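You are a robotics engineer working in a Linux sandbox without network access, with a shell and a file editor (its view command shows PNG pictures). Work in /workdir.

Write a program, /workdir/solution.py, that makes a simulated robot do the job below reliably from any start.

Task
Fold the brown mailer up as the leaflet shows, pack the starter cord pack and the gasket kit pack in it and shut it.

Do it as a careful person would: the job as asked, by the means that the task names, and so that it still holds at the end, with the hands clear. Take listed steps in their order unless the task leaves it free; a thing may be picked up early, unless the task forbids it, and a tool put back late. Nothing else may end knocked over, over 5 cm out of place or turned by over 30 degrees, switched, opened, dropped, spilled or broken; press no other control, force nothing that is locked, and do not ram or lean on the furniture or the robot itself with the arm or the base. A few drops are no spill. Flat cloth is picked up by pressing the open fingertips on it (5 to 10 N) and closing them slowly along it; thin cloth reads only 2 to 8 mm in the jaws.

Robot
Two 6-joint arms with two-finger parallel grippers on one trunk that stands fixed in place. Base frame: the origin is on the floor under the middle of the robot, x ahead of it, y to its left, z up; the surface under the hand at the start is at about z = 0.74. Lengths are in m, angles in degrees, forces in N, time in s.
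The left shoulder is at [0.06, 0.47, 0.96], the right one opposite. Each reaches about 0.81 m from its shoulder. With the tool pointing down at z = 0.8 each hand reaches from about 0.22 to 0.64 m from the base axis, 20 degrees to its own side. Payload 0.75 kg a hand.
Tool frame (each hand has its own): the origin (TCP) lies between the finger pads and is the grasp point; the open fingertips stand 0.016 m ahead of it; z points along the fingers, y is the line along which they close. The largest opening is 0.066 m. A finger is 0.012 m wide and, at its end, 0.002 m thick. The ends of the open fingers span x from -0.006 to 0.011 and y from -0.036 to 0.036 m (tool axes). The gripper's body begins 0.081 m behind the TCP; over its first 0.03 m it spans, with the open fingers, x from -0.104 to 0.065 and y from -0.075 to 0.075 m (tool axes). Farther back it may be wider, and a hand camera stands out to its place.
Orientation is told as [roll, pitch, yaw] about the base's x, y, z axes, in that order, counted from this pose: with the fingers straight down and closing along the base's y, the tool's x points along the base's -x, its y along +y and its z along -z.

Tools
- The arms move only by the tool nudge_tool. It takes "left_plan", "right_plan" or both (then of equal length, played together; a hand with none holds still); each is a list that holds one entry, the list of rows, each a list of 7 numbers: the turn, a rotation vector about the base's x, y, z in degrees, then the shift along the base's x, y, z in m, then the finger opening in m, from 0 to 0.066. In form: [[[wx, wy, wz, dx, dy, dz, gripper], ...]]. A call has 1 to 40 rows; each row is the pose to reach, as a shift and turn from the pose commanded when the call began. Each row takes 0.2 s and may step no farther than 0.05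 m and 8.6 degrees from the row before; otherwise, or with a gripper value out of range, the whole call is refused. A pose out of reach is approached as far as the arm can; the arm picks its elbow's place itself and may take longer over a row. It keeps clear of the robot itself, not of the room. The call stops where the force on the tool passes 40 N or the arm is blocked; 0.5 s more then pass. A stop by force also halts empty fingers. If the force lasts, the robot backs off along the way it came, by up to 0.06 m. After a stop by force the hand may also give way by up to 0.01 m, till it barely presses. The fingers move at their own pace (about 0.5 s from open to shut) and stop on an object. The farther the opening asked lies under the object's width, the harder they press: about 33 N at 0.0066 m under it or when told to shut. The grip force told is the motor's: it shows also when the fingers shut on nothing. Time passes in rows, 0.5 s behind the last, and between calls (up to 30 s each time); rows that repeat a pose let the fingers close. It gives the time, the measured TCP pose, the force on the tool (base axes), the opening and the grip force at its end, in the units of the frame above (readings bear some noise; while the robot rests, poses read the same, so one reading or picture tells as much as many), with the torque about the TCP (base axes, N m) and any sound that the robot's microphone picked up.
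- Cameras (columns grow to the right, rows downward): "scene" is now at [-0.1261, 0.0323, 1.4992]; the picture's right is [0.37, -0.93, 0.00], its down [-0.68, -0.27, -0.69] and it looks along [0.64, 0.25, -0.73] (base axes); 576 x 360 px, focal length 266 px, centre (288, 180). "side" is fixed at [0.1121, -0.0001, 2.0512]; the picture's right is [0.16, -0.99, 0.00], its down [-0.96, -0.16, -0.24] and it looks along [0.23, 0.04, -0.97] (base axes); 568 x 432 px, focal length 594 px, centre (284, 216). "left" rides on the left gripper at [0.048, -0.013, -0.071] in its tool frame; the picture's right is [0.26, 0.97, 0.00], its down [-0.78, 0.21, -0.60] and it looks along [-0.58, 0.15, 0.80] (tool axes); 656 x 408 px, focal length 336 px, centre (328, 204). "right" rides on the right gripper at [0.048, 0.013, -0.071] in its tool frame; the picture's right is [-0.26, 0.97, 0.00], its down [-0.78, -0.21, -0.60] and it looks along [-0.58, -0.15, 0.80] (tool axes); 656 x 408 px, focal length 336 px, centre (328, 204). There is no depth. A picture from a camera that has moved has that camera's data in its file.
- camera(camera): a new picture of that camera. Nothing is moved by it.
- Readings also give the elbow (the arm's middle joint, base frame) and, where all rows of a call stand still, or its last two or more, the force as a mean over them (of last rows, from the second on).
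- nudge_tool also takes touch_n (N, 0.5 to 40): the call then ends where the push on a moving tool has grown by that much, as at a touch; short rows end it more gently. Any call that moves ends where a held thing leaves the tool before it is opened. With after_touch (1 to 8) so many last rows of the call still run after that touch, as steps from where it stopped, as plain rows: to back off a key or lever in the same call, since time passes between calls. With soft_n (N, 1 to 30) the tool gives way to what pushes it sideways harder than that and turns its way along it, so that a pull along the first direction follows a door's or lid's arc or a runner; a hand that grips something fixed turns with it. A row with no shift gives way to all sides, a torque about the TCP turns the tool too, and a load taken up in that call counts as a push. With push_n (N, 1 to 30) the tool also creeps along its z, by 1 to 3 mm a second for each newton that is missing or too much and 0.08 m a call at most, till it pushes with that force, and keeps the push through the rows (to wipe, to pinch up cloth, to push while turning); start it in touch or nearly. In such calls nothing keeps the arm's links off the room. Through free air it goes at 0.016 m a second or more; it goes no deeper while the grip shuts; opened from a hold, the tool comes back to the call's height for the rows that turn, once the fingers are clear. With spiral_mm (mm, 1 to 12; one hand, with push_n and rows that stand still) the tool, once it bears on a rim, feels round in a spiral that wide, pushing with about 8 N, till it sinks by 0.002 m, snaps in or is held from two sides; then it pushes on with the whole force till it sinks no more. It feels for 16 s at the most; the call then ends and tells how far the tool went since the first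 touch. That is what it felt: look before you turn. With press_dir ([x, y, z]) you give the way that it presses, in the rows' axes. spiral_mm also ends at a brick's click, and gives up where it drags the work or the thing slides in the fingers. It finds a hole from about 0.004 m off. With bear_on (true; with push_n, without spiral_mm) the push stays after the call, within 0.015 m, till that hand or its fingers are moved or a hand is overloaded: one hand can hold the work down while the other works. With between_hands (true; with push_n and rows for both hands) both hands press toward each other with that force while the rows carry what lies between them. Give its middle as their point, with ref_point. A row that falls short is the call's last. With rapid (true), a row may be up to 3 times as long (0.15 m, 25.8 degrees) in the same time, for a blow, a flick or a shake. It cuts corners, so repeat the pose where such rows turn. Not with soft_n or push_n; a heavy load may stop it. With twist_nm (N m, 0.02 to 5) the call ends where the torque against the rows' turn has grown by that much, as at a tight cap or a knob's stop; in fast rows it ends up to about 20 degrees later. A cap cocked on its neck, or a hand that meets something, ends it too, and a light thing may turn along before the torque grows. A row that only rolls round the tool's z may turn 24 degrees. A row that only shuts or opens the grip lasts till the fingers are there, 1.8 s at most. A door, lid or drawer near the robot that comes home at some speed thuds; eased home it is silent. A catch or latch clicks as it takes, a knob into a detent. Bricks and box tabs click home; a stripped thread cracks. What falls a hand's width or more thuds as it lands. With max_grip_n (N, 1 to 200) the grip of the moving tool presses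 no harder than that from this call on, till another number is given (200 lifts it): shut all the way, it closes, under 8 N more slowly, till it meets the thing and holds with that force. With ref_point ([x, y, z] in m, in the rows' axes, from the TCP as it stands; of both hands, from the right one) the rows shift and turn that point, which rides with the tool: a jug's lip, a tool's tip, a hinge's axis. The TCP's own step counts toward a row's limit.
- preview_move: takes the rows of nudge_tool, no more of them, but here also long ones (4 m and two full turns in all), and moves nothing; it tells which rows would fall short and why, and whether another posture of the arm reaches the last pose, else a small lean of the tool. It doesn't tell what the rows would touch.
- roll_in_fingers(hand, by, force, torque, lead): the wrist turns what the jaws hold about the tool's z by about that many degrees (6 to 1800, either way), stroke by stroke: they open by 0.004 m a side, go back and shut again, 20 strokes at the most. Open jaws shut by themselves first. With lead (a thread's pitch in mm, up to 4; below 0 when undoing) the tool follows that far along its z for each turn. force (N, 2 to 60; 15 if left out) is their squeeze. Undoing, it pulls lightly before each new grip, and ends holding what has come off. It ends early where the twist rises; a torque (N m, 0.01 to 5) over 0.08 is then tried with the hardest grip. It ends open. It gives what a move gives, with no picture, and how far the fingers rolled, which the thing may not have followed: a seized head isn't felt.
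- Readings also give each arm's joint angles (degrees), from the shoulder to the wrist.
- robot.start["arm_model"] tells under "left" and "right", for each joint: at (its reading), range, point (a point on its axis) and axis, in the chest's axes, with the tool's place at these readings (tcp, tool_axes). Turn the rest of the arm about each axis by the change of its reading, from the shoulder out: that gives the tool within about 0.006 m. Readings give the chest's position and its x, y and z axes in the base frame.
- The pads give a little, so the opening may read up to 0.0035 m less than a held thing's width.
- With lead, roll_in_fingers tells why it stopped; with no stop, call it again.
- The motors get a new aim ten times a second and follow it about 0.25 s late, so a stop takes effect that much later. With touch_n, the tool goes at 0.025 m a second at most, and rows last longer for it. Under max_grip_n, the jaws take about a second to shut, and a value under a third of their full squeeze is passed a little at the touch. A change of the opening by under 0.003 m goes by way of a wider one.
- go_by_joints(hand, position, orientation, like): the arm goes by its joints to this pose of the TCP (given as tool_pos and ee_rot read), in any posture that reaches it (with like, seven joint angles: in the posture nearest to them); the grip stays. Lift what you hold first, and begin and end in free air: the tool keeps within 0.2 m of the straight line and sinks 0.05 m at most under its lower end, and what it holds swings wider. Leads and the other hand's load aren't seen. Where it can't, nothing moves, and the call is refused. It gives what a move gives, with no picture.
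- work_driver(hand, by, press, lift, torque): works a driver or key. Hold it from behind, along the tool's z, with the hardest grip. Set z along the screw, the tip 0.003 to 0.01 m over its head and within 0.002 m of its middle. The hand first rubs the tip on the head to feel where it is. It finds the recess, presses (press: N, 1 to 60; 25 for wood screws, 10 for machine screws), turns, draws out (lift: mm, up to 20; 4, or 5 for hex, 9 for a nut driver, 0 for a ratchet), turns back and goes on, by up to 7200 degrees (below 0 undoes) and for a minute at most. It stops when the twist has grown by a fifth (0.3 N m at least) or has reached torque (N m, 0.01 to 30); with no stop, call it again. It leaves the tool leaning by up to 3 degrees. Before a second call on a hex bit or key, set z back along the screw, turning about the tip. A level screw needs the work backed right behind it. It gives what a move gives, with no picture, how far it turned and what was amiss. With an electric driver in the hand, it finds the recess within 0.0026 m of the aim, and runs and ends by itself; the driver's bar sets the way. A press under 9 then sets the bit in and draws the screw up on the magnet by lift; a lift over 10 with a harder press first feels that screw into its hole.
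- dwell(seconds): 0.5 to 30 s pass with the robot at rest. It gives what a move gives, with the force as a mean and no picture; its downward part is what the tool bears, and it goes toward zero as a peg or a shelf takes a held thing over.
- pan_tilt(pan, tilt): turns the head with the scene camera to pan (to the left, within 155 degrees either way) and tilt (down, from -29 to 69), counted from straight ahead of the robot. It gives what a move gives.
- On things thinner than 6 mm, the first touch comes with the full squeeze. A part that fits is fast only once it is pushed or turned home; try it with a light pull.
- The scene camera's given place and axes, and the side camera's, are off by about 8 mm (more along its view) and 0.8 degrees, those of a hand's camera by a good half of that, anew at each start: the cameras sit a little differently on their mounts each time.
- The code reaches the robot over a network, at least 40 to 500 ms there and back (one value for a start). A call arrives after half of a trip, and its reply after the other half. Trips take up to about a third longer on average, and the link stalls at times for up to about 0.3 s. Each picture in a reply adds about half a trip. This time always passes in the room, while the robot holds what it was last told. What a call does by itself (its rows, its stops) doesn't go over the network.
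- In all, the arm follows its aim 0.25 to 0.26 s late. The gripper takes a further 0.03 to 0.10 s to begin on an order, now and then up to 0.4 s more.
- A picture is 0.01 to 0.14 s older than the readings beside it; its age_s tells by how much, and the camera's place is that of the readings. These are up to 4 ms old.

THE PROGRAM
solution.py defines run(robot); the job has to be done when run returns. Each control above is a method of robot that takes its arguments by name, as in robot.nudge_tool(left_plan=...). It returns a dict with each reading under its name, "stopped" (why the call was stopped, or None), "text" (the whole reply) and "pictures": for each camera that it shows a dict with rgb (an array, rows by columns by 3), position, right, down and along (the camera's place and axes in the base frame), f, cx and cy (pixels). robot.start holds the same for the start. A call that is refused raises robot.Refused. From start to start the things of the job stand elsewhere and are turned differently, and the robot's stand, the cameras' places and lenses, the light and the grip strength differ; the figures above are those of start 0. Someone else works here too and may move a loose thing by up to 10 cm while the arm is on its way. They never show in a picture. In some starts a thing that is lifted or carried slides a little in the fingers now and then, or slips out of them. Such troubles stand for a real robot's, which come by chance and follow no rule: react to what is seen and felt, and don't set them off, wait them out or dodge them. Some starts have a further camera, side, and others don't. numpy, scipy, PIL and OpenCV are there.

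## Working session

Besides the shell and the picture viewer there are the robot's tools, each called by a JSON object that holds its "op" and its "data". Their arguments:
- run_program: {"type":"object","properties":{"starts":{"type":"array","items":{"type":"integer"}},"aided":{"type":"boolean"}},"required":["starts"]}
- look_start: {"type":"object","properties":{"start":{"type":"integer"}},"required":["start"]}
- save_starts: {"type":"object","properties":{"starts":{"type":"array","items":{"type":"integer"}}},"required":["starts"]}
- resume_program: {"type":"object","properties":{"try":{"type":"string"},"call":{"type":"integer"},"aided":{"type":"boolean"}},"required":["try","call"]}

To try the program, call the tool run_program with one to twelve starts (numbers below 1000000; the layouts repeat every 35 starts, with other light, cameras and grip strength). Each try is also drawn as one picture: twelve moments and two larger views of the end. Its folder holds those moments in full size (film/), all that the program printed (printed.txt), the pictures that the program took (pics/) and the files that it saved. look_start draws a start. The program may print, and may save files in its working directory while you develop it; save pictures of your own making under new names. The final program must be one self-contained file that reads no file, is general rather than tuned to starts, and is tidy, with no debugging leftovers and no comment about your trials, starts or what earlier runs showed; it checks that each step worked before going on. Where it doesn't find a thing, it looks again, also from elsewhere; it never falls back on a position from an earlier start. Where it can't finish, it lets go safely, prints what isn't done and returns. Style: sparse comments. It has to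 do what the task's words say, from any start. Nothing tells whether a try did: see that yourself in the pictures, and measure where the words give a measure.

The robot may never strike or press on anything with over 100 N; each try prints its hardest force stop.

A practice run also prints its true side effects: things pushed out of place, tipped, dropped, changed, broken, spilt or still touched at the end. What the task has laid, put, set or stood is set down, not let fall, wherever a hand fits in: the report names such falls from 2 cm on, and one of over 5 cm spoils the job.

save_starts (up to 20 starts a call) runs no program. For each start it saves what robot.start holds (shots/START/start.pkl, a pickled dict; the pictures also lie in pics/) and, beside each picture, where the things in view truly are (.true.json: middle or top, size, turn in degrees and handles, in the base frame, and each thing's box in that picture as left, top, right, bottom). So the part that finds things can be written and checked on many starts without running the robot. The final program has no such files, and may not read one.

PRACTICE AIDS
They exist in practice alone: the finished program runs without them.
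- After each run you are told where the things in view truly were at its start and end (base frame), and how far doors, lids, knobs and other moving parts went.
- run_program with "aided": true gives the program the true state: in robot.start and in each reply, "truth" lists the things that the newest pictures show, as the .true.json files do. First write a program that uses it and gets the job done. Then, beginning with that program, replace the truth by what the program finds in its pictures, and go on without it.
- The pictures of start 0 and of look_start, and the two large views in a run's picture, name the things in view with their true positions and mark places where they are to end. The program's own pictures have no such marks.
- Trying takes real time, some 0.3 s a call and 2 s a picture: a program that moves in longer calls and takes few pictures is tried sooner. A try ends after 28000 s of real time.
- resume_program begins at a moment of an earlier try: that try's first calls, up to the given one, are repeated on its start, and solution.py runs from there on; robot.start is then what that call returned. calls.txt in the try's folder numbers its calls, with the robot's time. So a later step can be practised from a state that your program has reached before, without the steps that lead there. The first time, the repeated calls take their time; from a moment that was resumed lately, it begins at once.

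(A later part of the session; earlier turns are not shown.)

```bash
cd /workdir/dev; cat kin.py model.py see.py
```

```text
import numpy as np
from scipy.spatial.transform import Rotation as Rot

DOWN = np.diag([-1.0, 1.0, -1.0])
SIGN = {"left": 1.0, "right": -1.0}
UPPER, FORE, HAND = np.hypot(0.3, 0.06), 0.3, 0.2
KINK = np.degrees(np.arctan2(0.06, 0.3))


def unit(v):
    v = np.asarray(v, float)
    return v / np.linalg.norm(v)


def rot(axis, deg):
    axis = np.eye(3)["xyz".index(axis)] if isinstance(axis, str) else unit(axis)
    return Rot.from_rotvec(axis * np.radians(deg)).as_matrix()


def from_rpy(rpy):
    return Rot.from_euler("xyz", rpy, degrees=True).as_matrix() @ DOWN


def to_rpy(R):
    return Rot.from_matrix(R @ DOWN).as_euler("xyz", degrees=True)


def pose(p, R):
    T = np.eye(4)
    T[:3, :3], T[:3, 3] = R, p
    return T


def shoulder(hand):
    return np.array([0.06, 0.47 * SIGN[hand], 0.96])


def fk(hand, q):
    s = -SIGN[hand]
    R1 = rot("z", s * q[0])
    R2 = R1 @ rot("y", q[1])
    e = shoulder(hand) + R2 @ [0.06, 0, 0.3]
    R3 = R2 @ rot("y", q[2])
    w = e + R3 @ [0, 0, FORE]
    R6 = R3 @ rot("z", s * q[3]) @ rot("y", q[4]) @ rot("z", s * q[5])
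    return pose(w + R6 @ [0, 0, HAND], R6), e, w


def ik(hand, T, flip=False):
    s = -SIGN[hand]
    d = T[:3, 3] - HAND * T[:3, 2] - shoulder(hand)
    r, L = np.hypot(d[0], d[1]), np.linalg.norm(d)
    if L >= UPPER + FORE:
        return None
    q1 = s * np.degrees(np.arctan2(d[1], d[0]))
    a = np.degrees(np.arccos((UPPER**2 + L**2 - FORE**2) / (2 * UPPER * L)))
    b = np.degrees(np.arccos((L**2 - UPPER**2 - FORE**2) / (2 * UPPER * FORE)))
    q2 = np.degrees(np.arctan2(r, d[2])) - a - KINK
    q3 = b + KINK
    W = (rot("z", s * q1) @ rot("y", q2 + q3)).T @ T[:3, :3]
    u, v, w = Rot.from_matrix(W).as_euler("ZYZ", degrees=True)
    if flip:
        u, v, w = u - 180 * np.sign(u), -v, w - 180 * np.sign(w)
    return np.array([q1, q2, q3, s * u, v, s * w])


def jacobian(hand, q):
    s = -SIGN[hand]
    T, e, w = fk(hand, q)
    R1 = rot("z", s * q[0])
    R3 = R1 @ rot("y", q[1] + q[2])
    axes = [np.array([0, 0, s]), R1[:, 1], R1[:, 1], s * R3[:, 2], (R3 @ rot("z", s * q[3]))[:, 1], s * T[:3, 2]]
    at = [shoulder(hand)] * 2 + [e, w, w, w]
    return np.array([[*np.cross(a, T[:3, 3] - p), *a] for a, p in zip(axes, at)]).T
import copy
import cv2

THICK = 0.003


def _mirror(pts):
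    return [(x, -y) for x, y in pts[::-1]]


def _panels():
    # name: parent, a point on the crease, its axis, outline in the flat blank (mm)
    notch = [(-119.5 + 10 * np.cos(a), 10 * np.sin(a)) for a in np.radians([90, 54, 18, -18, -54, -90])]
    corner = [(263.5 + 22 * np.sin(a), 55 + 22 * np.cos(a)) for a in np.radians([0, 22.5, 45, 67.5, 90])]
    P = {
        "base": (None, None, None, [(-56.5, -93.2), (56.5, -93.2), (56.5, 93.2), (-56.5, 93.2)]),
        "front": ("base", (-56.5, 0), (0, 1, 0), [(-56.5, -90), (-56.5, 90), (-119.5, 90)] + notch + [(-119.5, -90)]),
        "back": ("base", (56.5, 0), (0, -1, 0), [(56.5, -90), (119.6, -90), (119.6, 90), (56.5, 90)]),
        "lid": ("back", (119.6, 0), (0, -1, 0), [(119.6, -82), (229.3, -82), (229.3, 82), (119.6, 82)]),
        "tuck": ("lid", (229.3, 0), (0, -1, 0), [(229.3, -77)] + _mirror(corner)[::-1] + corner[::-1] + [(229.3, 77)]),
    }
    ear = [(59.5, 90), (117.3, 90), (115.5, 116), (101, 141.5), (62.8, 141.5), (59.5, 138)]
    sides = {
        "fear": ("front", 90, [(-x, y) for x, y in ear[::-1]]),
        "bear": ("back", 90, ear),
        "outer": ("base", 93.2, [(-57.5, 93.2), (57.5, 93.2), (57.5, 156.3), (-57.5, 156.3)]),
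        "top": ("outer", 156.3, [(-53.4, 156.3), (53.4, 156.3), (53.4, 163.2), (-53.4, 163.2)]),
        "inner": ("top", 163.2, [(-53.4, 163.2), (53.4, 163.2), (50.5, 223.4), (-50.5, 223.4)]),
        "wing": ("lid", 82, [(121.5, 82), (221.5, 82), (203, 135), (168, 135), (152, 125.7), (136, 112), (125, 96)]),
    }
    for name, (parent, y, pts) in sides.items():
        for side, s in (("L", 1), ("R", -1)):
            P[name + side] = (parent + side if parent in sides else parent, (0, s * y), (s, 0, 0), pts if s > 0 else _mirror(pts))
    out = {}
    for k, (parent, at, axis, pts) in P.items():
        pts = np.array(pts, float) / 1000
        if np.sum(pts[:, 0] * np.roll(pts[:, 1], -1) - pts[:, 1] * np.roll(pts[:, 0], -1)) < 0:
            pts = pts[::-1]
        out[k] = (parent, at and np.array([*at, 0.0]) / 1000, axis, np.column_stack([pts, np.zeros(len(pts))]))
    return out


PANELS = _panels()


def fold(angles):
    T = {"base": np.eye(4)}
    for k, (parent, at, axis, _) in PANELS.items():
        if parent:
            R = rot(axis, angles.get(k, 0.0))
            T[k] = T[parent] @ pose(at - R @ at, R)
    return T


def apply(T, X):
    return np.asarray(X) @ T[:3, :3].T + T[:3, 3]


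def inv(T):
    return pose(-T[:3, :3].T @ T[:3, 3], T[:3, :3].T)


def twist(v):
    return pose(v[3:6], Rot.from_rotvec(v[:3]).as_matrix())
from scipy.ndimage import map_coordinates
from scipy.optimize import least_squares

TABLE = 0.74
MID = TABLE + THICK / 2
UP = np.array([0, 0, 1.0])
PLATE = (0.175, 0.84)
PACKS = {1: (0.090, 0.052, 0.019), -1: (0.076, 0.050, 0.018)}
COLOUR = {1: "green", -1: "blue"}
MOUNT = {h: pose([0.048, -0.0128 * s, -0.0712 - 0.0008 * s], Rot.from_matrix(
    [[0.256 * s, -0.7757, -0.5769], [0.9667, 0.2054 * s, 0.1527 * s], [0, -0.5968, 0.8024]]).as_matrix()) for h, s in SIGN.items()}
FINGER = np.array([[16.5, 19.6, -25], [8.2, 2.4, 15.6], [8.2, 0, 15.6], [-1.5, 0, 15.6], [-21.5, 5.5, -40]]) / 1000
FINGER_HULL = np.array([(8.2, 0, 16), (8.2, 2.4, 16), (-1.5, 0, 16), (-1.5, 2.4, 16), (26, 5, -40), (19, 21, -30), (22, 24, -40),
                        (-21.5, 5, -40), (-16, 24, -40), (31, 6, -52), (31, 25, -52), (-26, 6, -52), (-26, 25, -52)]) / 1000


def flat(x, y, yaw, z=MID):
    return pose([x, y, z], rot("z", yaw))


def place(B):
    return np.r_[B[:2, 3], np.degrees(np.arctan2(B[1, 0], B[0, 0]))]


def untwist(T):
    return np.r_[Rot.from_matrix(T[:3, :3]).as_rotvec(), T[:3, 3]]


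class Slab:
    """A flat convex piece, with points along its rim and their outward normals."""

    def __init__(self, corners, thick, spacing):
        self.thick, X, N = thick, [], []
        self.corners = np.vstack([corners + z * thick * UP for z in (-0.5, 0.5)])
        for a, b in zip(corners, np.roll(corners, -1, 0)):
            n = max(1, int(np.linalg.norm(b - a) / spacing))
            X += [a + (k + 0.5) / n * (b - a) for k in range(n)]
            N += [np.cross(unit(b - a), UP)] * n
        self.rim, self.normals = np.array(X), np.array(N)
        hull = cv2.convexHull(corners[:, :2].astype(np.float32))[:, 0]
        self.sides = np.array([[b[1] - a[1], a[0] - b[0], a[1] * b[0] - a[0] * b[1]] / np.linalg.norm(b - a) for a, b in zip(hull, np.roll(hull, -1, 0))])

    def outside(self, Y):
        return (Y[..., :2] @ self.sides[:, :2].T + self.sides[:, 2]).max(-1)


SLABS = {k: Slab(p[3], THICK, 0.005) for k, p in PANELS.items()}
SLABS.update({s: Slab(np.array([(-1, -1, 0), (1, -1, 0), (1, 1, 0), (-1, 1, 0)]) * size / 2, size[2], 0.003) for s, size in PACKS.items()})


def placed(B, angles):
    return {k: B @ F for k, F in fold(angles).items()}


class View:
    def __init__(self, pic, white=None):
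        self.f, self.c = pic["f"], np.array([pic["cx"], pic["cy"]]) - 0.5
        self.pose = pose(pic["position"], Rot.from_matrix(np.column_stack([pic["right"], pic["down"], pic["along"]])).as_matrix())
        self.rgb = cv2.GaussianBlur(np.asarray(pic["rgb"], np.float32), (0, 0), 0.7)
        self.grey = self.rgb.mean(2)
        self.hidden = np.zeros(self.grey.shape, np.uint8)
        self.white = self.table_colour() if white is None else white
        R, G, B = (self.rgb / self.white).transpose(2, 0, 1)
        glare = np.clip((self.rgb[..., 0] - 232) / 20, 0, 1)
        self.tint = {"card": np.clip((R - B) / (R + B + 30) / 0.16 + 0.7 * glare, 0, 1),
                     "green": np.clip((G - np.maximum(R, B)) / (G + 30) / 0.2, 0, 1), "blue": np.clip((B - R) / (B + 30) / 0.35, 0, 1)}
        self.sharp = {"card": (R - SHARP * B) / (cv2.blur(R, (15, 15)) + 30) / 0.35, "green": self.tint["green"], "blue": self.tint["blue"]}

    def table_colour(self):
        spots = np.mgrid[0.25:0.56:0.01, -0.3:0.55:0.01, TABLE:1].reshape(3, -1).T
        uv = self.pixels(spots)
        u, v = uv[self.clear(uv)].astype(int).T
        colours = self.rgb[v, u] / self.grey[v, u, None].clip(1)
        colours = colours[(self.grey[v, u] > 60) & (self.rgb[v, u, 0] < 240)]
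        order = np.argsort(colours[:, 0] - colours[:, 2])
        return np.median(colours[order[len(order) // 10:len(order) // 2]], 0).astype(np.float32)

    def project(self, Y):
        return Y[..., :2] / np.maximum(Y[..., 2:], 1e-3) * self.f + self.c

    def pixels(self, X):
        return self.project(apply(inv(self.pose), X))

    def paint(self, mask, X):
        cv2.fillConvexPoly(mask, cv2.convexHull(np.clip(self.pixels(X) * 8, -1e5, 1e5).astype(np.int32)), 1, shift=3)

    def clear(self, uv, margin=4, mask=None):
        H, W = self.grey.shape
        ok = (uv[:, 0] > margin) & (uv[:, 0] < W - margin - 1) & (uv[:, 1] > margin) & (uv[:, 1] < H - margin - 1)
        u, v = np.round(uv[ok]).astype(int).T
        ok[ok] = (self.hidden if mask is None else mask)[v, u] == 0
        return ok

    def outline(self, frames, whole=False):
        """Points on the silhouette of the slabs in these frames, their outward normals across the view, and their slabs."""
        mask, X, N, owners = np.zeros_like(self.hidden), [], [], []
        for k, F in frames.items():
            slab, eye = SLABS[k], apply(inv(F), self.pose[:3, 3])
            self.paint(mask, apply(F, slab.corners))
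            side_seen = ((eye - slab.rim) * slab.normals).sum(1) > 0
            rim = slab.rim + np.outer(np.where(side_seen, -0.5, 0.5) * np.sign(eye[2]) * slab.thick, UP)
            across = np.cross(np.cross(UP, slab.normals), eye - rim) * np.sign(eye[2])
            X.append(apply(F, rim)), N.append(across @ F[:3, :3].T), owners.extend([k] * len(rim))
        X, N = np.vstack(X), np.vstack(N)
        N /= np.linalg.norm(N, axis=1, keepdims=True)
        depth = apply(inv(self.pose), X)[:, 2:]
        ok = depth[:, 0] > 0.03
        for px in (2, 5):
            uv = self.pixels(X + px * depth / self.f * N)
            ok &= self.clear(uv, mask=mask) & (whole | self.clear(uv))
        return X[ok], N[ok], np.array(owners, object)[ok]

    def contrast(self, colour, moves, X, N, width):
        """For each move of the outline, how much more of the colour lies just inside it than just outside."""
        px = width * self.f / np.median(apply(inv(self.pose), X)[:, 2])
        image = np.pad(np.where(self.hidden, np.nan, cv2.GaussianBlur(self.tint[colour], (0, 0), px / 2)), 1, constant_values=np.nan)
        M, every = (inv(self.pose) @ moves).astype(np.float32), max(1, len(X) // 120)
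        sides = []
        for P in (X - width * N, X + width * N):
            uv = self.project(P[::every].astype(np.float32) @ M[:, :3, :3].transpose(0, 2, 1) + M[:, None, :3, 3]) + 1.5
            sides.append(image[uv[..., 1].clip(0, len(image) - 1).astype(int), uv[..., 0].clip(0, image.shape[1] - 1).astype(int)])
        return np.nansum(sides[0] - sides[1], 1) / sides[0].shape[1]

    def edges(self, image, X, N, reach):
        """How far along N (pixels) the image falls most steeply, how deeply, and the pixels that a metre along N makes."""
        uv = self.pixels(X)
        along = np.cross(N, X - self.pose[:3, 3])
        d, out = self.pixels(X + 1e-4 * along) - uv, self.pixels(X + 1e-4 * N) - uv
        n = np.column_stack([-d[:, 1], d[:, 0]]) / (np.linalg.norm(d, axis=1)[:, None] + 1e-12)
        gain = (n * out).sum(1) * 1e4
        n *= np.sign(gain)[:, None]
        s = np.arange(-reach - 2, reach + 2.01, 0.5)
        Q = uv[:, None] + s[None, :, None] * n[:, None]
        profile = map_coordinates(image, [Q[..., 1], Q[..., 0]], order=1, mode="nearest")
        fall, s = profile[:, :-4] - profile[:, 4:], s[2:-2]
        i, j = np.arange(len(X)), (fall * np.exp(-0.5 * (s / reach) ** 2)).argmax(1).clip(2, len(s) - 3)
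        w = np.stack([np.maximum(fall[i, j + k] - 0.5 * fall[i, j], 0) for k in range(-2, 3)], 1) + 1e-9
        off = s[j] + 0.5 * (w @ np.arange(-2, 3)) / w.sum(1)
        return off, fall[i, j] * self.clear(uv + off[:, None] * n), np.abs(gain)

    def settle(self, image, X, N, reach, floor, stiff, start=None):
        """Moves the camera so that the outline lies on the image's edges; gives the misses and the information gained."""
        off, height, gain = self.edges(image, X, N, reach)
        ok, W = height > floor, inv(self.pose)
        g = N[ok] @ W[:3, :3].T * gain[ok, None]
        J = np.hstack([np.cross(apply(W, X[ok]), g), g])
        step = solve(J, off[ok], 0.22 * reach, np.array(stiff), 0 if start is None else untwist(inv(start) @ self.pose))
        self.pose = self.pose @ inv(twist(step))
        miss = off[ok] - J @ step
        return miss, J.T @ (J / (1 + (miss[:, None] / (0.22 * reach)) ** 2))


SHARP = 0.8


def solve(J, off, scale, stiff, rest):
    """A robust least-squares step, with springs that draw it toward `rest`."""
    step = np.zeros(J.shape[1])
    for _ in range(5):
        w = 1 / (1 + ((off - J @ step) / scale) ** 2)
        step = np.linalg.solve(J.T @ (J * w[:, None]) + np.diag(stiff), J.T @ (w * off) + stiff * rest)
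    return step


def find_mount(hand, views, gap):
    """The hand camera's true place in the tool frame, from the outline of the open fingers."""
    X, D = [], []
    for s in (1, -1):
        V = (FINGER + [0, gap / 2, 0]) * [1, s, 1]
        for a, b, n in ((0, 1, 24), (2, 3, 8), (3, 4, 24)):
            X.append(V[a] + ((np.arange(n) + 0.5) / n)[:, None] * (V[b] - V[a]))
            D.append(np.tile(s * unit(V[b] - V[a]), (n, 1)))
    X, D, tries = np.vstack(X), np.vstack(D), []
    view, dark = copy.copy(views[0]), -np.mean([v.grey for v in views], 0)
    view.hidden = np.zeros_like(view.hidden)
    for d in [np.zeros(3)] + [0.007 * s * e for e in np.eye(3) for s in (1, -1)]:
        view.pose = MOUNT[hand] @ pose(d, np.eye(3))
        for reach in (40, 40, 25, 12, 6, 3):
            N = np.cross(X - view.pose[:3, 3], D)
            miss, _ = view.settle(dark, X, N / np.linalg.norm(N, axis=1, keepdims=True), reach, 12, [2e4] * 3 + [3e4] * 3, MOUNT[hand])
        tries.append(((np.abs(miss) < 1).sum() / len(X), view.pose))
    return max(tries, key=lambda t: t[0])


def grid(*ranges):
    return np.stack(np.meshgrid(*(np.arange(-n, n + 1) * step for n, step in ranges)), -1).reshape(-1, len(ranges))


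def seek(views, colour, frames, centre, far, turn, step):
    """The slide and turn about the centre that best lays the slabs on that colour, and its score."""
    steps = grid(*[(round(far / step), step)] * 2, (round(turn / 6), 6))
    moves = np.tile(np.eye(4), (len(steps), 1, 1))
    moves[:, :3, :3] = Rot.from_euler("z", steps[:, 2:], degrees=True).as_matrix()
    moves[:, :2, 3] = centre[:2] + steps[:, :2] - moves[:, :2, :2] @ centre[:2]
    outlines = [(v, *v.outline(frames, True)[:2]) for v in views]
    score = sum(v.contrast(colour, moves, X, N, step) for v, X, N in outlines if len(X) > 10) + np.zeros(len(moves))
    return moves[score.argmax()], score.max()


def register(view, frames, swing=0):
    """Finds the camera's pose from the mailer's outline; gives the information on it, or None where the outline doesn't fit."""
    X, N, _ = view.outline(frames, True)
    if swing and len(X) > 20:
        turns = np.array([view.pose @ pose([0, 0, 0], R) @ inv(view.pose) for R in Rot.from_rotvec(grid(*[(swing // 2, 2)] * 3), degrees=True).as_matrix()])
        view.pose = inv(turns[view.contrast("card", turns, X, N, 0.012).argmax()]) @ view.pose
    for reach in (20, 20, 12, 12) * bool(swing) + (8, 6, 4, 3):
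        X, N, _ = view.outline(frames)
        if len(X) < 40:
            return None
        miss, info = view.settle(view.sharp["card"], X, N, reach, 0.15, [1e3] * 3 + [1e4] * 3)
    view.share = (np.abs(miss) < 1.5).sum() / len(X), len(X)
    return info if (np.abs(miss) < 1.5).sum() > 0.55 * len(X) else None
```

```bash
cd /workdir/dev; cat arm.py plan.py
```

```text
HANDS = ("left", "right")
OPEN = 0.066
STICK = np.array([0.15, 1.02, 0.48, 0.17, 0.24, 0.21])
SPRING = np.array([130, 265, 227, 35, 37, 10.4])
LIMITS = np.array([(-170, 170), (-100, 68), (20, 175), (-170, 170), (-104, 122), (-172, 172)])


class Failed(Exception):
    pass


def between(A, B, t):
    turn = Rot.from_matrix(B[:3, :3] @ A[:3, :3].T).as_rotvec()
    return pose(A[:3, 3] + t * (B[:3, 3] - A[:3, 3]), Rot.from_rotvec(t * turn).as_matrix() @ A[:3, :3])


def apart(A, B):
    return np.linalg.norm(B[:3, 3] - A[:3, 3]), np.degrees(Rot.from_matrix(B[:3, :3] @ A[:3, :3].T).magnitude())


def shift(T, d):
    return pose(T[:3, 3] + d, T[:3, :3])


def tool(z, y):
    z = unit(z)
    y = unit(np.asarray(y, float) - np.dot(y, z) * z)
    return np.column_stack([np.cross(y, z), y, z])


def sag(q):
    """Degrees by which gravity bends the shoulder and the elbow beyond their command."""
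    up, fore = np.sin(np.radians([q[1] + KINK, q[1] + q[2]]))
    return np.array([0, 0.38 + 0.95 * up + 0.35 * fore, 0.33 * fore, -0.15, 0, 0])


class Arm:
    """One arm: its calibration, and the command that the robot holds for it."""

    def __init__(self, name):
        self.name, self.sign = name, SIGN[name]
        self.errors = np.zeros(12)
        self.mount = MOUNT[name]
        self.grip, self.gap, self.flip = OPEN, OPEN, False
        self.cmd = self.aim = self.q = None
        self.unsure = False

    def stand(self, errors=None):
        e, c = self.errors if errors is None else errors, shoulder(self.name)
        R = Rot.from_rotvec(e[6:9]).as_matrix()
        return pose(c - R @ c + e[9:12], R)

    def true(self, q, errors=None):
        e = self.errors if errors is None else errors
        return self.stand(e) @ fk(self.name, q + e[:6])[0]

    def joints_for(self, T, flip=None):
        q = ik(self.name, inv(self.stand()) @ T, self.flip if flip is None else flip)
        if q is None:
            raise Failed(f"the {self.name} hand can't reach {np.round(T[:3, 3], 2)}")
        return q - self.errors[:6]

    def reaches(self, T, flip=None):
        try:
            q = self.joints_for(T, flip)
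        except Failed:
            return False
        return bool(np.all((q > LIMITS[:, 0]) & (q < LIMITS[:, 1])))

    def pressing(self, T, force):
        """The aim with which the tool, held up at T, pushes with this force."""
        q = self.joints_for(T)
        return self.true(q + np.degrees(jacobian(self.name, q)[:3].T @ force / SPRING))

    @property
    def at(self):
        return self.true(self.q)


class Rig:
    """The robot, moved and seen in true poses."""

    def __init__(self, robot):
        self.robot, self.arms = robot, {h: Arm(h) for h in HANDS}
        self.clicks, self.white, self.scene = 0, {}, None
        self.note(robot.start)
        for h, a in self.arms.items():
            a.cmd, a.aim = self.told(h), a.at

    def told(self, h):
        return pose(self.r[h + "_tool_pos"], from_rpy(self.r[h + "_ee_rot"]))

    def note(self, reply):
        self.r = reply
        self.clicks += reply["text"].partition("heard:")[2].count("click")
        for h, a in self.arms.items():
            read = np.delete(reply[h + "_joint angles"], 2)
            a.flip, a.gap = bool(read[4] < 0), reply[h + "_finger_gap"]
            q = ik(h, self.told(h), a.flip)
            a.q = q if q is not None and np.abs(q - read).max() < 0.7 else read
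        return reply

    def look(self, *cameras):
        self.wait(0.5)
        views = [View(self.robot.camera(camera=c)["pictures"][c], self.white.get(c)) for c in cameras]
        for camera, view in zip(cameras, views):
            self.white[camera], view.camera = view.white, camera
            view.postures = {h: (a.q, a.gap) for h, a in self.arms.items()}
        return [self.locate(view) for view in views]

    def locate(self, view):
        """Gives the view its camera's pose, and blanks out the robot in it."""
        if view.camera in HANDS:
            view.pose = self.arms[view.camera].true(view.postures[view.camera][0]) @ self.arms[view.camera].mount
        elif self.scene is not None:
            view.pose = self.scene
        view.hidden[:] = 0
        for h, (q, gap) in view.postures.items():
            for s in (1, -1):
                view.paint(view.hidden, apply(self.arms[h].true(q), (FINGER_HULL + [0, gap / 2, 0]) * [1, s, 1]))
            centres, radii = spheres(self.arms[h], q, gap, jaws=False)
            Y = apply(inv(view.pose), centres[0])
            for y, uv, r in zip(Y, view.project(Y), radii):
                if h != view.camera and y[2] > 2 * r and np.abs(uv).max() < 2000:
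                    cv2.circle(view.hidden, tuple(map(int, uv)), int(1.15 * view.f * r * np.linalg.norm(y) / y[2] ** 2), 1, -1)
        if view.camera not in HANDS:
            view.paint(view.hidden, np.array([(x, y, PLATE[1]) for x in (0.05, PLATE[0]) for y in (-0.7, 0.7)]))
        view.hidden = cv2.dilate(view.hidden, np.ones((7, 7) if view.camera in HANDS else (3, 3), np.uint8))
        return view

    def head(self, pan, tilt):
        self.note(self.robot.pan_tilt(pan=pan, tilt=tilt))
        self.scene = None

    def wait(self, seconds):
        self.note(self.robot.dwell(seconds=seconds))

    def command(self, h, C, flip=None):
        like = np.insert(ik(h, C, self.arms[h].flip if flip is None else flip), 2, 0.0)
        try:
            self.note(self.robot.go_by_joints(hand=h, position=C[:3, 3].tolist(), orientation=to_rpy(C[:3, :3]).tolist(), like=like.tolist()))
        except self.robot.Refused:
            return False
        self.arms[h].cmd, self.arms[h].unsure = C, False
        return True

    def jump(self, h, q):
        if not self.command(h, fk(h, q - sag(q))[0], q[4] < 0):
            raise Failed(f"the {h} arm found no way")
        self.arms[h].aim = self.arms[h].true(q)

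    def commands(self, h, poses):
        """The poses to command so that the true tool follows the given ones in spite of friction and sag."""
        a, out = self.arms[h], []
        last, way = a.q, np.zeros(6)
        for T in poses:
            q = a.joints_for(T)
            way = np.clip(way + (q - last) / 0.06, -1, 1)
            last = q
            out.append(fk(h, q + way * STICK - sag(q))[0])
        return out

    def move(self, step=0.03, turn=7.0, hold=0, grip=None, by_joints=False, **options):
        """Takes the true tools through the poses given as left= and right=, with one opening for each or for all."""
        ways = {h: options.pop(h) for h in HANDS if h in options}
        ways = {h: [w] if isinstance(w, np.ndarray) else list(w) for h, w in ways.items()}
        for h in ways:
            if self.arms[h].unsure:
                self.command(h, self.arms[h].cmd)
        count = len(next(iter(ways.values())))
        poses, gaps = {h: [self.arms[h].aim] for h in ways}, {h: [self.arms[h].grip] for h in ways}
        for k in range(count):
            ends = {h: (poses[h][-1], w[k]) for h, w in ways.items()}
            n = max(max(d / step, t / turn) for d, t in (apart(*e) for e in ends.values()))
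            if by_joints:
                n = max(n, *(np.abs(self.arms[h].joints_for(A) - self.arms[h].joints_for(B)).max() / turn for h, (A, B) in ends.items()))
            n = max(1, int(np.ceil(n - 1e-6)))
            for h, (A, B) in ends.items():
                a, parts = self.arms[h], (np.arange(n) + 1) / n
                if by_joints:
                    qa, qb = a.joints_for(A), a.joints_for(B)
                    poses[h] += [a.true(qa + (qb - qa) * t) for t in parts]
                else:
                    poses[h] += [between(A, B, t) for t in parts]
                g = (grip or {}).get(h, a.grip)
                gaps[h] += [g] * n if np.isscalar(g) else list(gaps[h][-1] + (g[k] - gaps[h][-1]) * parts)
        for g in gaps.values():
            for i in range(1, len(g) - 1):
                if min(abs(g[i] - g[i - 1]), abs(g[-1] - g[i]) or 1) < 0.0033:
                    g[i] = g[i - 1]
        poses, gaps = ({h: p[1:] + p[-1:] * hold for h, p in d.items()} for d in (poses, gaps))
        wanted = {h: [self.arms[h].cmd] + self.commands(h, p) for h, p in poses.items()}
        rows = []
        for i in range(len(next(iter(poses.values())))):
            n = int(max(max(d / 0.049, t / 8.4) for d, t in (apart(c[i], c[i + 1]) for c in wanted.values()))) + 1
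            rows += [{h: (between(c[i], c[i + 1], (k + 1) / n), poses[h][i], gaps[h][i]) for h, c in wanted.items()} for k in range(n)]
        for i in range(0, len(rows), 40):
            if stopped := self.send(rows[i:i + 40], options):
                return stopped

    def send(self, rows, options):
        plans = {}
        for h in rows[0]:
            C = self.arms[h].cmd
            plans[h + "_plan"] = [[[*np.degrees(Rot.from_matrix(T[:3, :3] @ C[:3, :3].T).as_rotvec()).tolist(),
                                    *(T[:3, 3] - C[:3, 3]).tolist(), float(np.clip(g, 0, OPEN))] for T, _, g in (r[h] for r in rows)]]
        reply = self.note(self.robot.nudge_tool(**plans, **options))
        stopped = reply["stopped"] or next((line for line in reply["text"].splitlines() if "out of reach" in line), None)
        for h, a in self.arms.items():
            if h in rows[0]:
                a.cmd, a.aim, a.grip = (fk(h, a.q - sag(a.q))[0], a.at, rows[-1][h][2]) if stopped else rows[-1][h]
        if stopped:
            for h, a in self.arms.items():
                a.unsure = not self.command(h, a.cmd)
        return stopped


def calibrate(arms, sights, blank):
    """Fits each arm's joint offsets and stand, and the blank's place, to sights of (hand, joints, M, information)."""
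    spread = np.r_[3, 2, 3, 8, 3, 5, [0.006] * 3, [0.005] * 3]
    slack = np.diag([0.0012] * 3 + [0.0004] * 3) ** 2
    roots = [np.linalg.cholesky(np.linalg.inv(np.linalg.inv(info + 1e-3 * np.eye(6)) + slack)).T for _, _, _, info in sights]

    def misses(x):
        B = flat(*x[24:])
        return [L @ untwist(M @ inv(B) @ arms[h].true(q, x[12 * HANDS.index(h):][:12]) @ arms[h].mount) for (h, q, M, _), L in zip(sights, roots)]

    def cost(x):
        return np.concatenate([m / (1 + m @ m / 40) ** 0.25 for m in misses(x)] + [x[:24] / np.tile(spread, 2), (x[24:] - blank) / [0.05, 0.05, 10]])

    x = least_squares(cost, np.r_[arms["left"].errors, arms["right"].errors, blank], x_scale=np.r_[spread, spread, 0.01, 0.01, 2]).x
    for i, h in enumerate(HANDS):
        arms[h].errors = x[12 * i:12 * i + 12]
    return x[24:], np.array([np.linalg.norm(m) for m in misses(x)])
from scipy.sparse.csgraph import dijkstra

REST = np.array([24, -7, 103, 12, 80, -72.0])
BODY = np.array([(x, y, -90, 22) for x in (-9, 9) for y in range(-60, 61, 20)] + [(-82, 0, -105, 29), (-50, 0, -115, 24), (44, 0, -82, 26)]
                + [(0, 0, z, 35) for z in (-130, -165, -200, -230)]) / 1000
JAW = np.array([(3, 1, 11, 5), (3, 3, 2, 8), (3, 6, -12, 13), (3, 11, -32, 20), (3, 13, -54, 26)]) / 1000


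def spheres(arm, Q, gap, jaws=True):
    """Centres (postures x spheres x 3) and radii of the spheres that cover a hand and its forearm."""
    s, Q = -arm.sign, np.atleast_2d(Q) + arm.errors[:6]
    fore = Rot.from_euler("ZY", np.column_stack([s * Q[:, 0], Q[:, 1] + Q[:, 2]]), degrees=True)
    R = (fore * Rot.from_euler("ZYZ", Q[:, 3:] * [s, 1, s], degrees=True)).as_matrix()
    elbow = shoulder(arm.name) + Rot.from_euler("ZY", Q[:, :2] * [s, 1], degrees=True).apply([0.06, 0, 0.3])
    line = elbow[:, None] + np.linspace(0, FORE, 8)[:, None] * fore.apply([0, 0, 1])[:, None]
    jaw = JAW + [0, gap / 2, 0, 0]
    hand = np.vstack([BODY, jaw, jaw * [1, -1, 1, 1]]) if jaws else BODY
    centres = line[:, -1:] + np.einsum("nij,kj->nki", R, hand[:, :3] + [0, 0, HAND])
    return apply(arm.stand(), np.hstack([centres, line])), np.r_[hand[:, 3], [0.035] * 8]


class Room:
    """What a flying hand must keep clear of: the furniture, the mailer, the packs and the other arm."""

    def __init__(self, frames, balls):
        self.frames, self.balls = {k: inv(F) for k, F in frames.items()}, balls

    def clearance(self, C, r):
        x, z = C[..., 0], C[..., 2]
        d = [z - TABLE, np.hypot(np.maximum(x - PLATE[0], 0), np.maximum(z - PLATE[1], 0)), 0.63 + 0.15 * (z - TABLE) - x]
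        d.append((np.linalg.norm(C[..., None, :] - self.balls[:, :3], axis=-1) - self.balls[:, 3]).min(-1))
        for k, M in self.frames.items():
            Y = apply(M, C)
            d.append(np.hypot(np.maximum(SLABS[k].outside(Y), 0), Y[..., 2]) - THICK / 2)
        return (np.min(d, 0) - r).min(-1)

    def route(self, arm, goal, gap, load=None):
        """Postures on a short way to the goal posture, with room to spare."""

        def free(Q):
            C, r = spheres(arm, Q, gap)
            if load:
                C, r = np.hstack([C, (C[:, len(BODY), None] + C[:, len(BODY) + len(JAW), None]) / 2]), np.r_[r, load]
            return self.clearance(C, r)

        ends = [arm.joints_for(arm.aim), goal]
        tight = free(ends)

        def cost(a, b):
            Q = np.linspace(a, b, int(np.abs((b - a) * [1, 1, 1, 0.6, 0.6, 0.3]).max() / 1.5) + 2)
            need = np.min([t - 0.001 + 0.0012 * np.abs(Q - e).max(1) for t, e in zip(tight, ends)] + [np.full(len(Q), 0.022)], 0)
            return 5 + np.abs(b - a).max() + 4e4 * np.maximum(need - free(Q), 0).max()

        if cost(*ends) < 5.1 + np.abs(ends[0] - ends[1]).max():
            return [goal]
        nodes = ends + [np.r_[REST[:5], q[5]] for q in ends] + [np.r_[REST[:3] + [-5, -10, 10], q[3:]] for q in ends]
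        for q in ends:
            T = arm.true(q)
            for back, up, out in ((0.05, 0, 0), (0, 0.05, 0), (0.1, 0, 0), (0, 0.11, 0), (0, 0.04, 0.08), (0, 0.1, 0.12), (0.05, 0.05, 0.16)):
                via = shift(T, -back * T[:3, 2] + [0, out * arm.sign, up])
                if arm.reaches(via, q[4] < 0):
                    nodes.append(arm.joints_for(via, q[4] < 0))
        costs = np.array([[cost(a, b) if i < k else 0 for k, b in enumerate(nodes)] for i, a in enumerate(nodes)])
        before = dijkstra(costs, directed=False, indices=1, return_predecessors=True)[1]
        way = [before[0]]
        while way[-1] != 1:
            way.append(before[way[-1]])
        return [nodes[i] for i in way]
```

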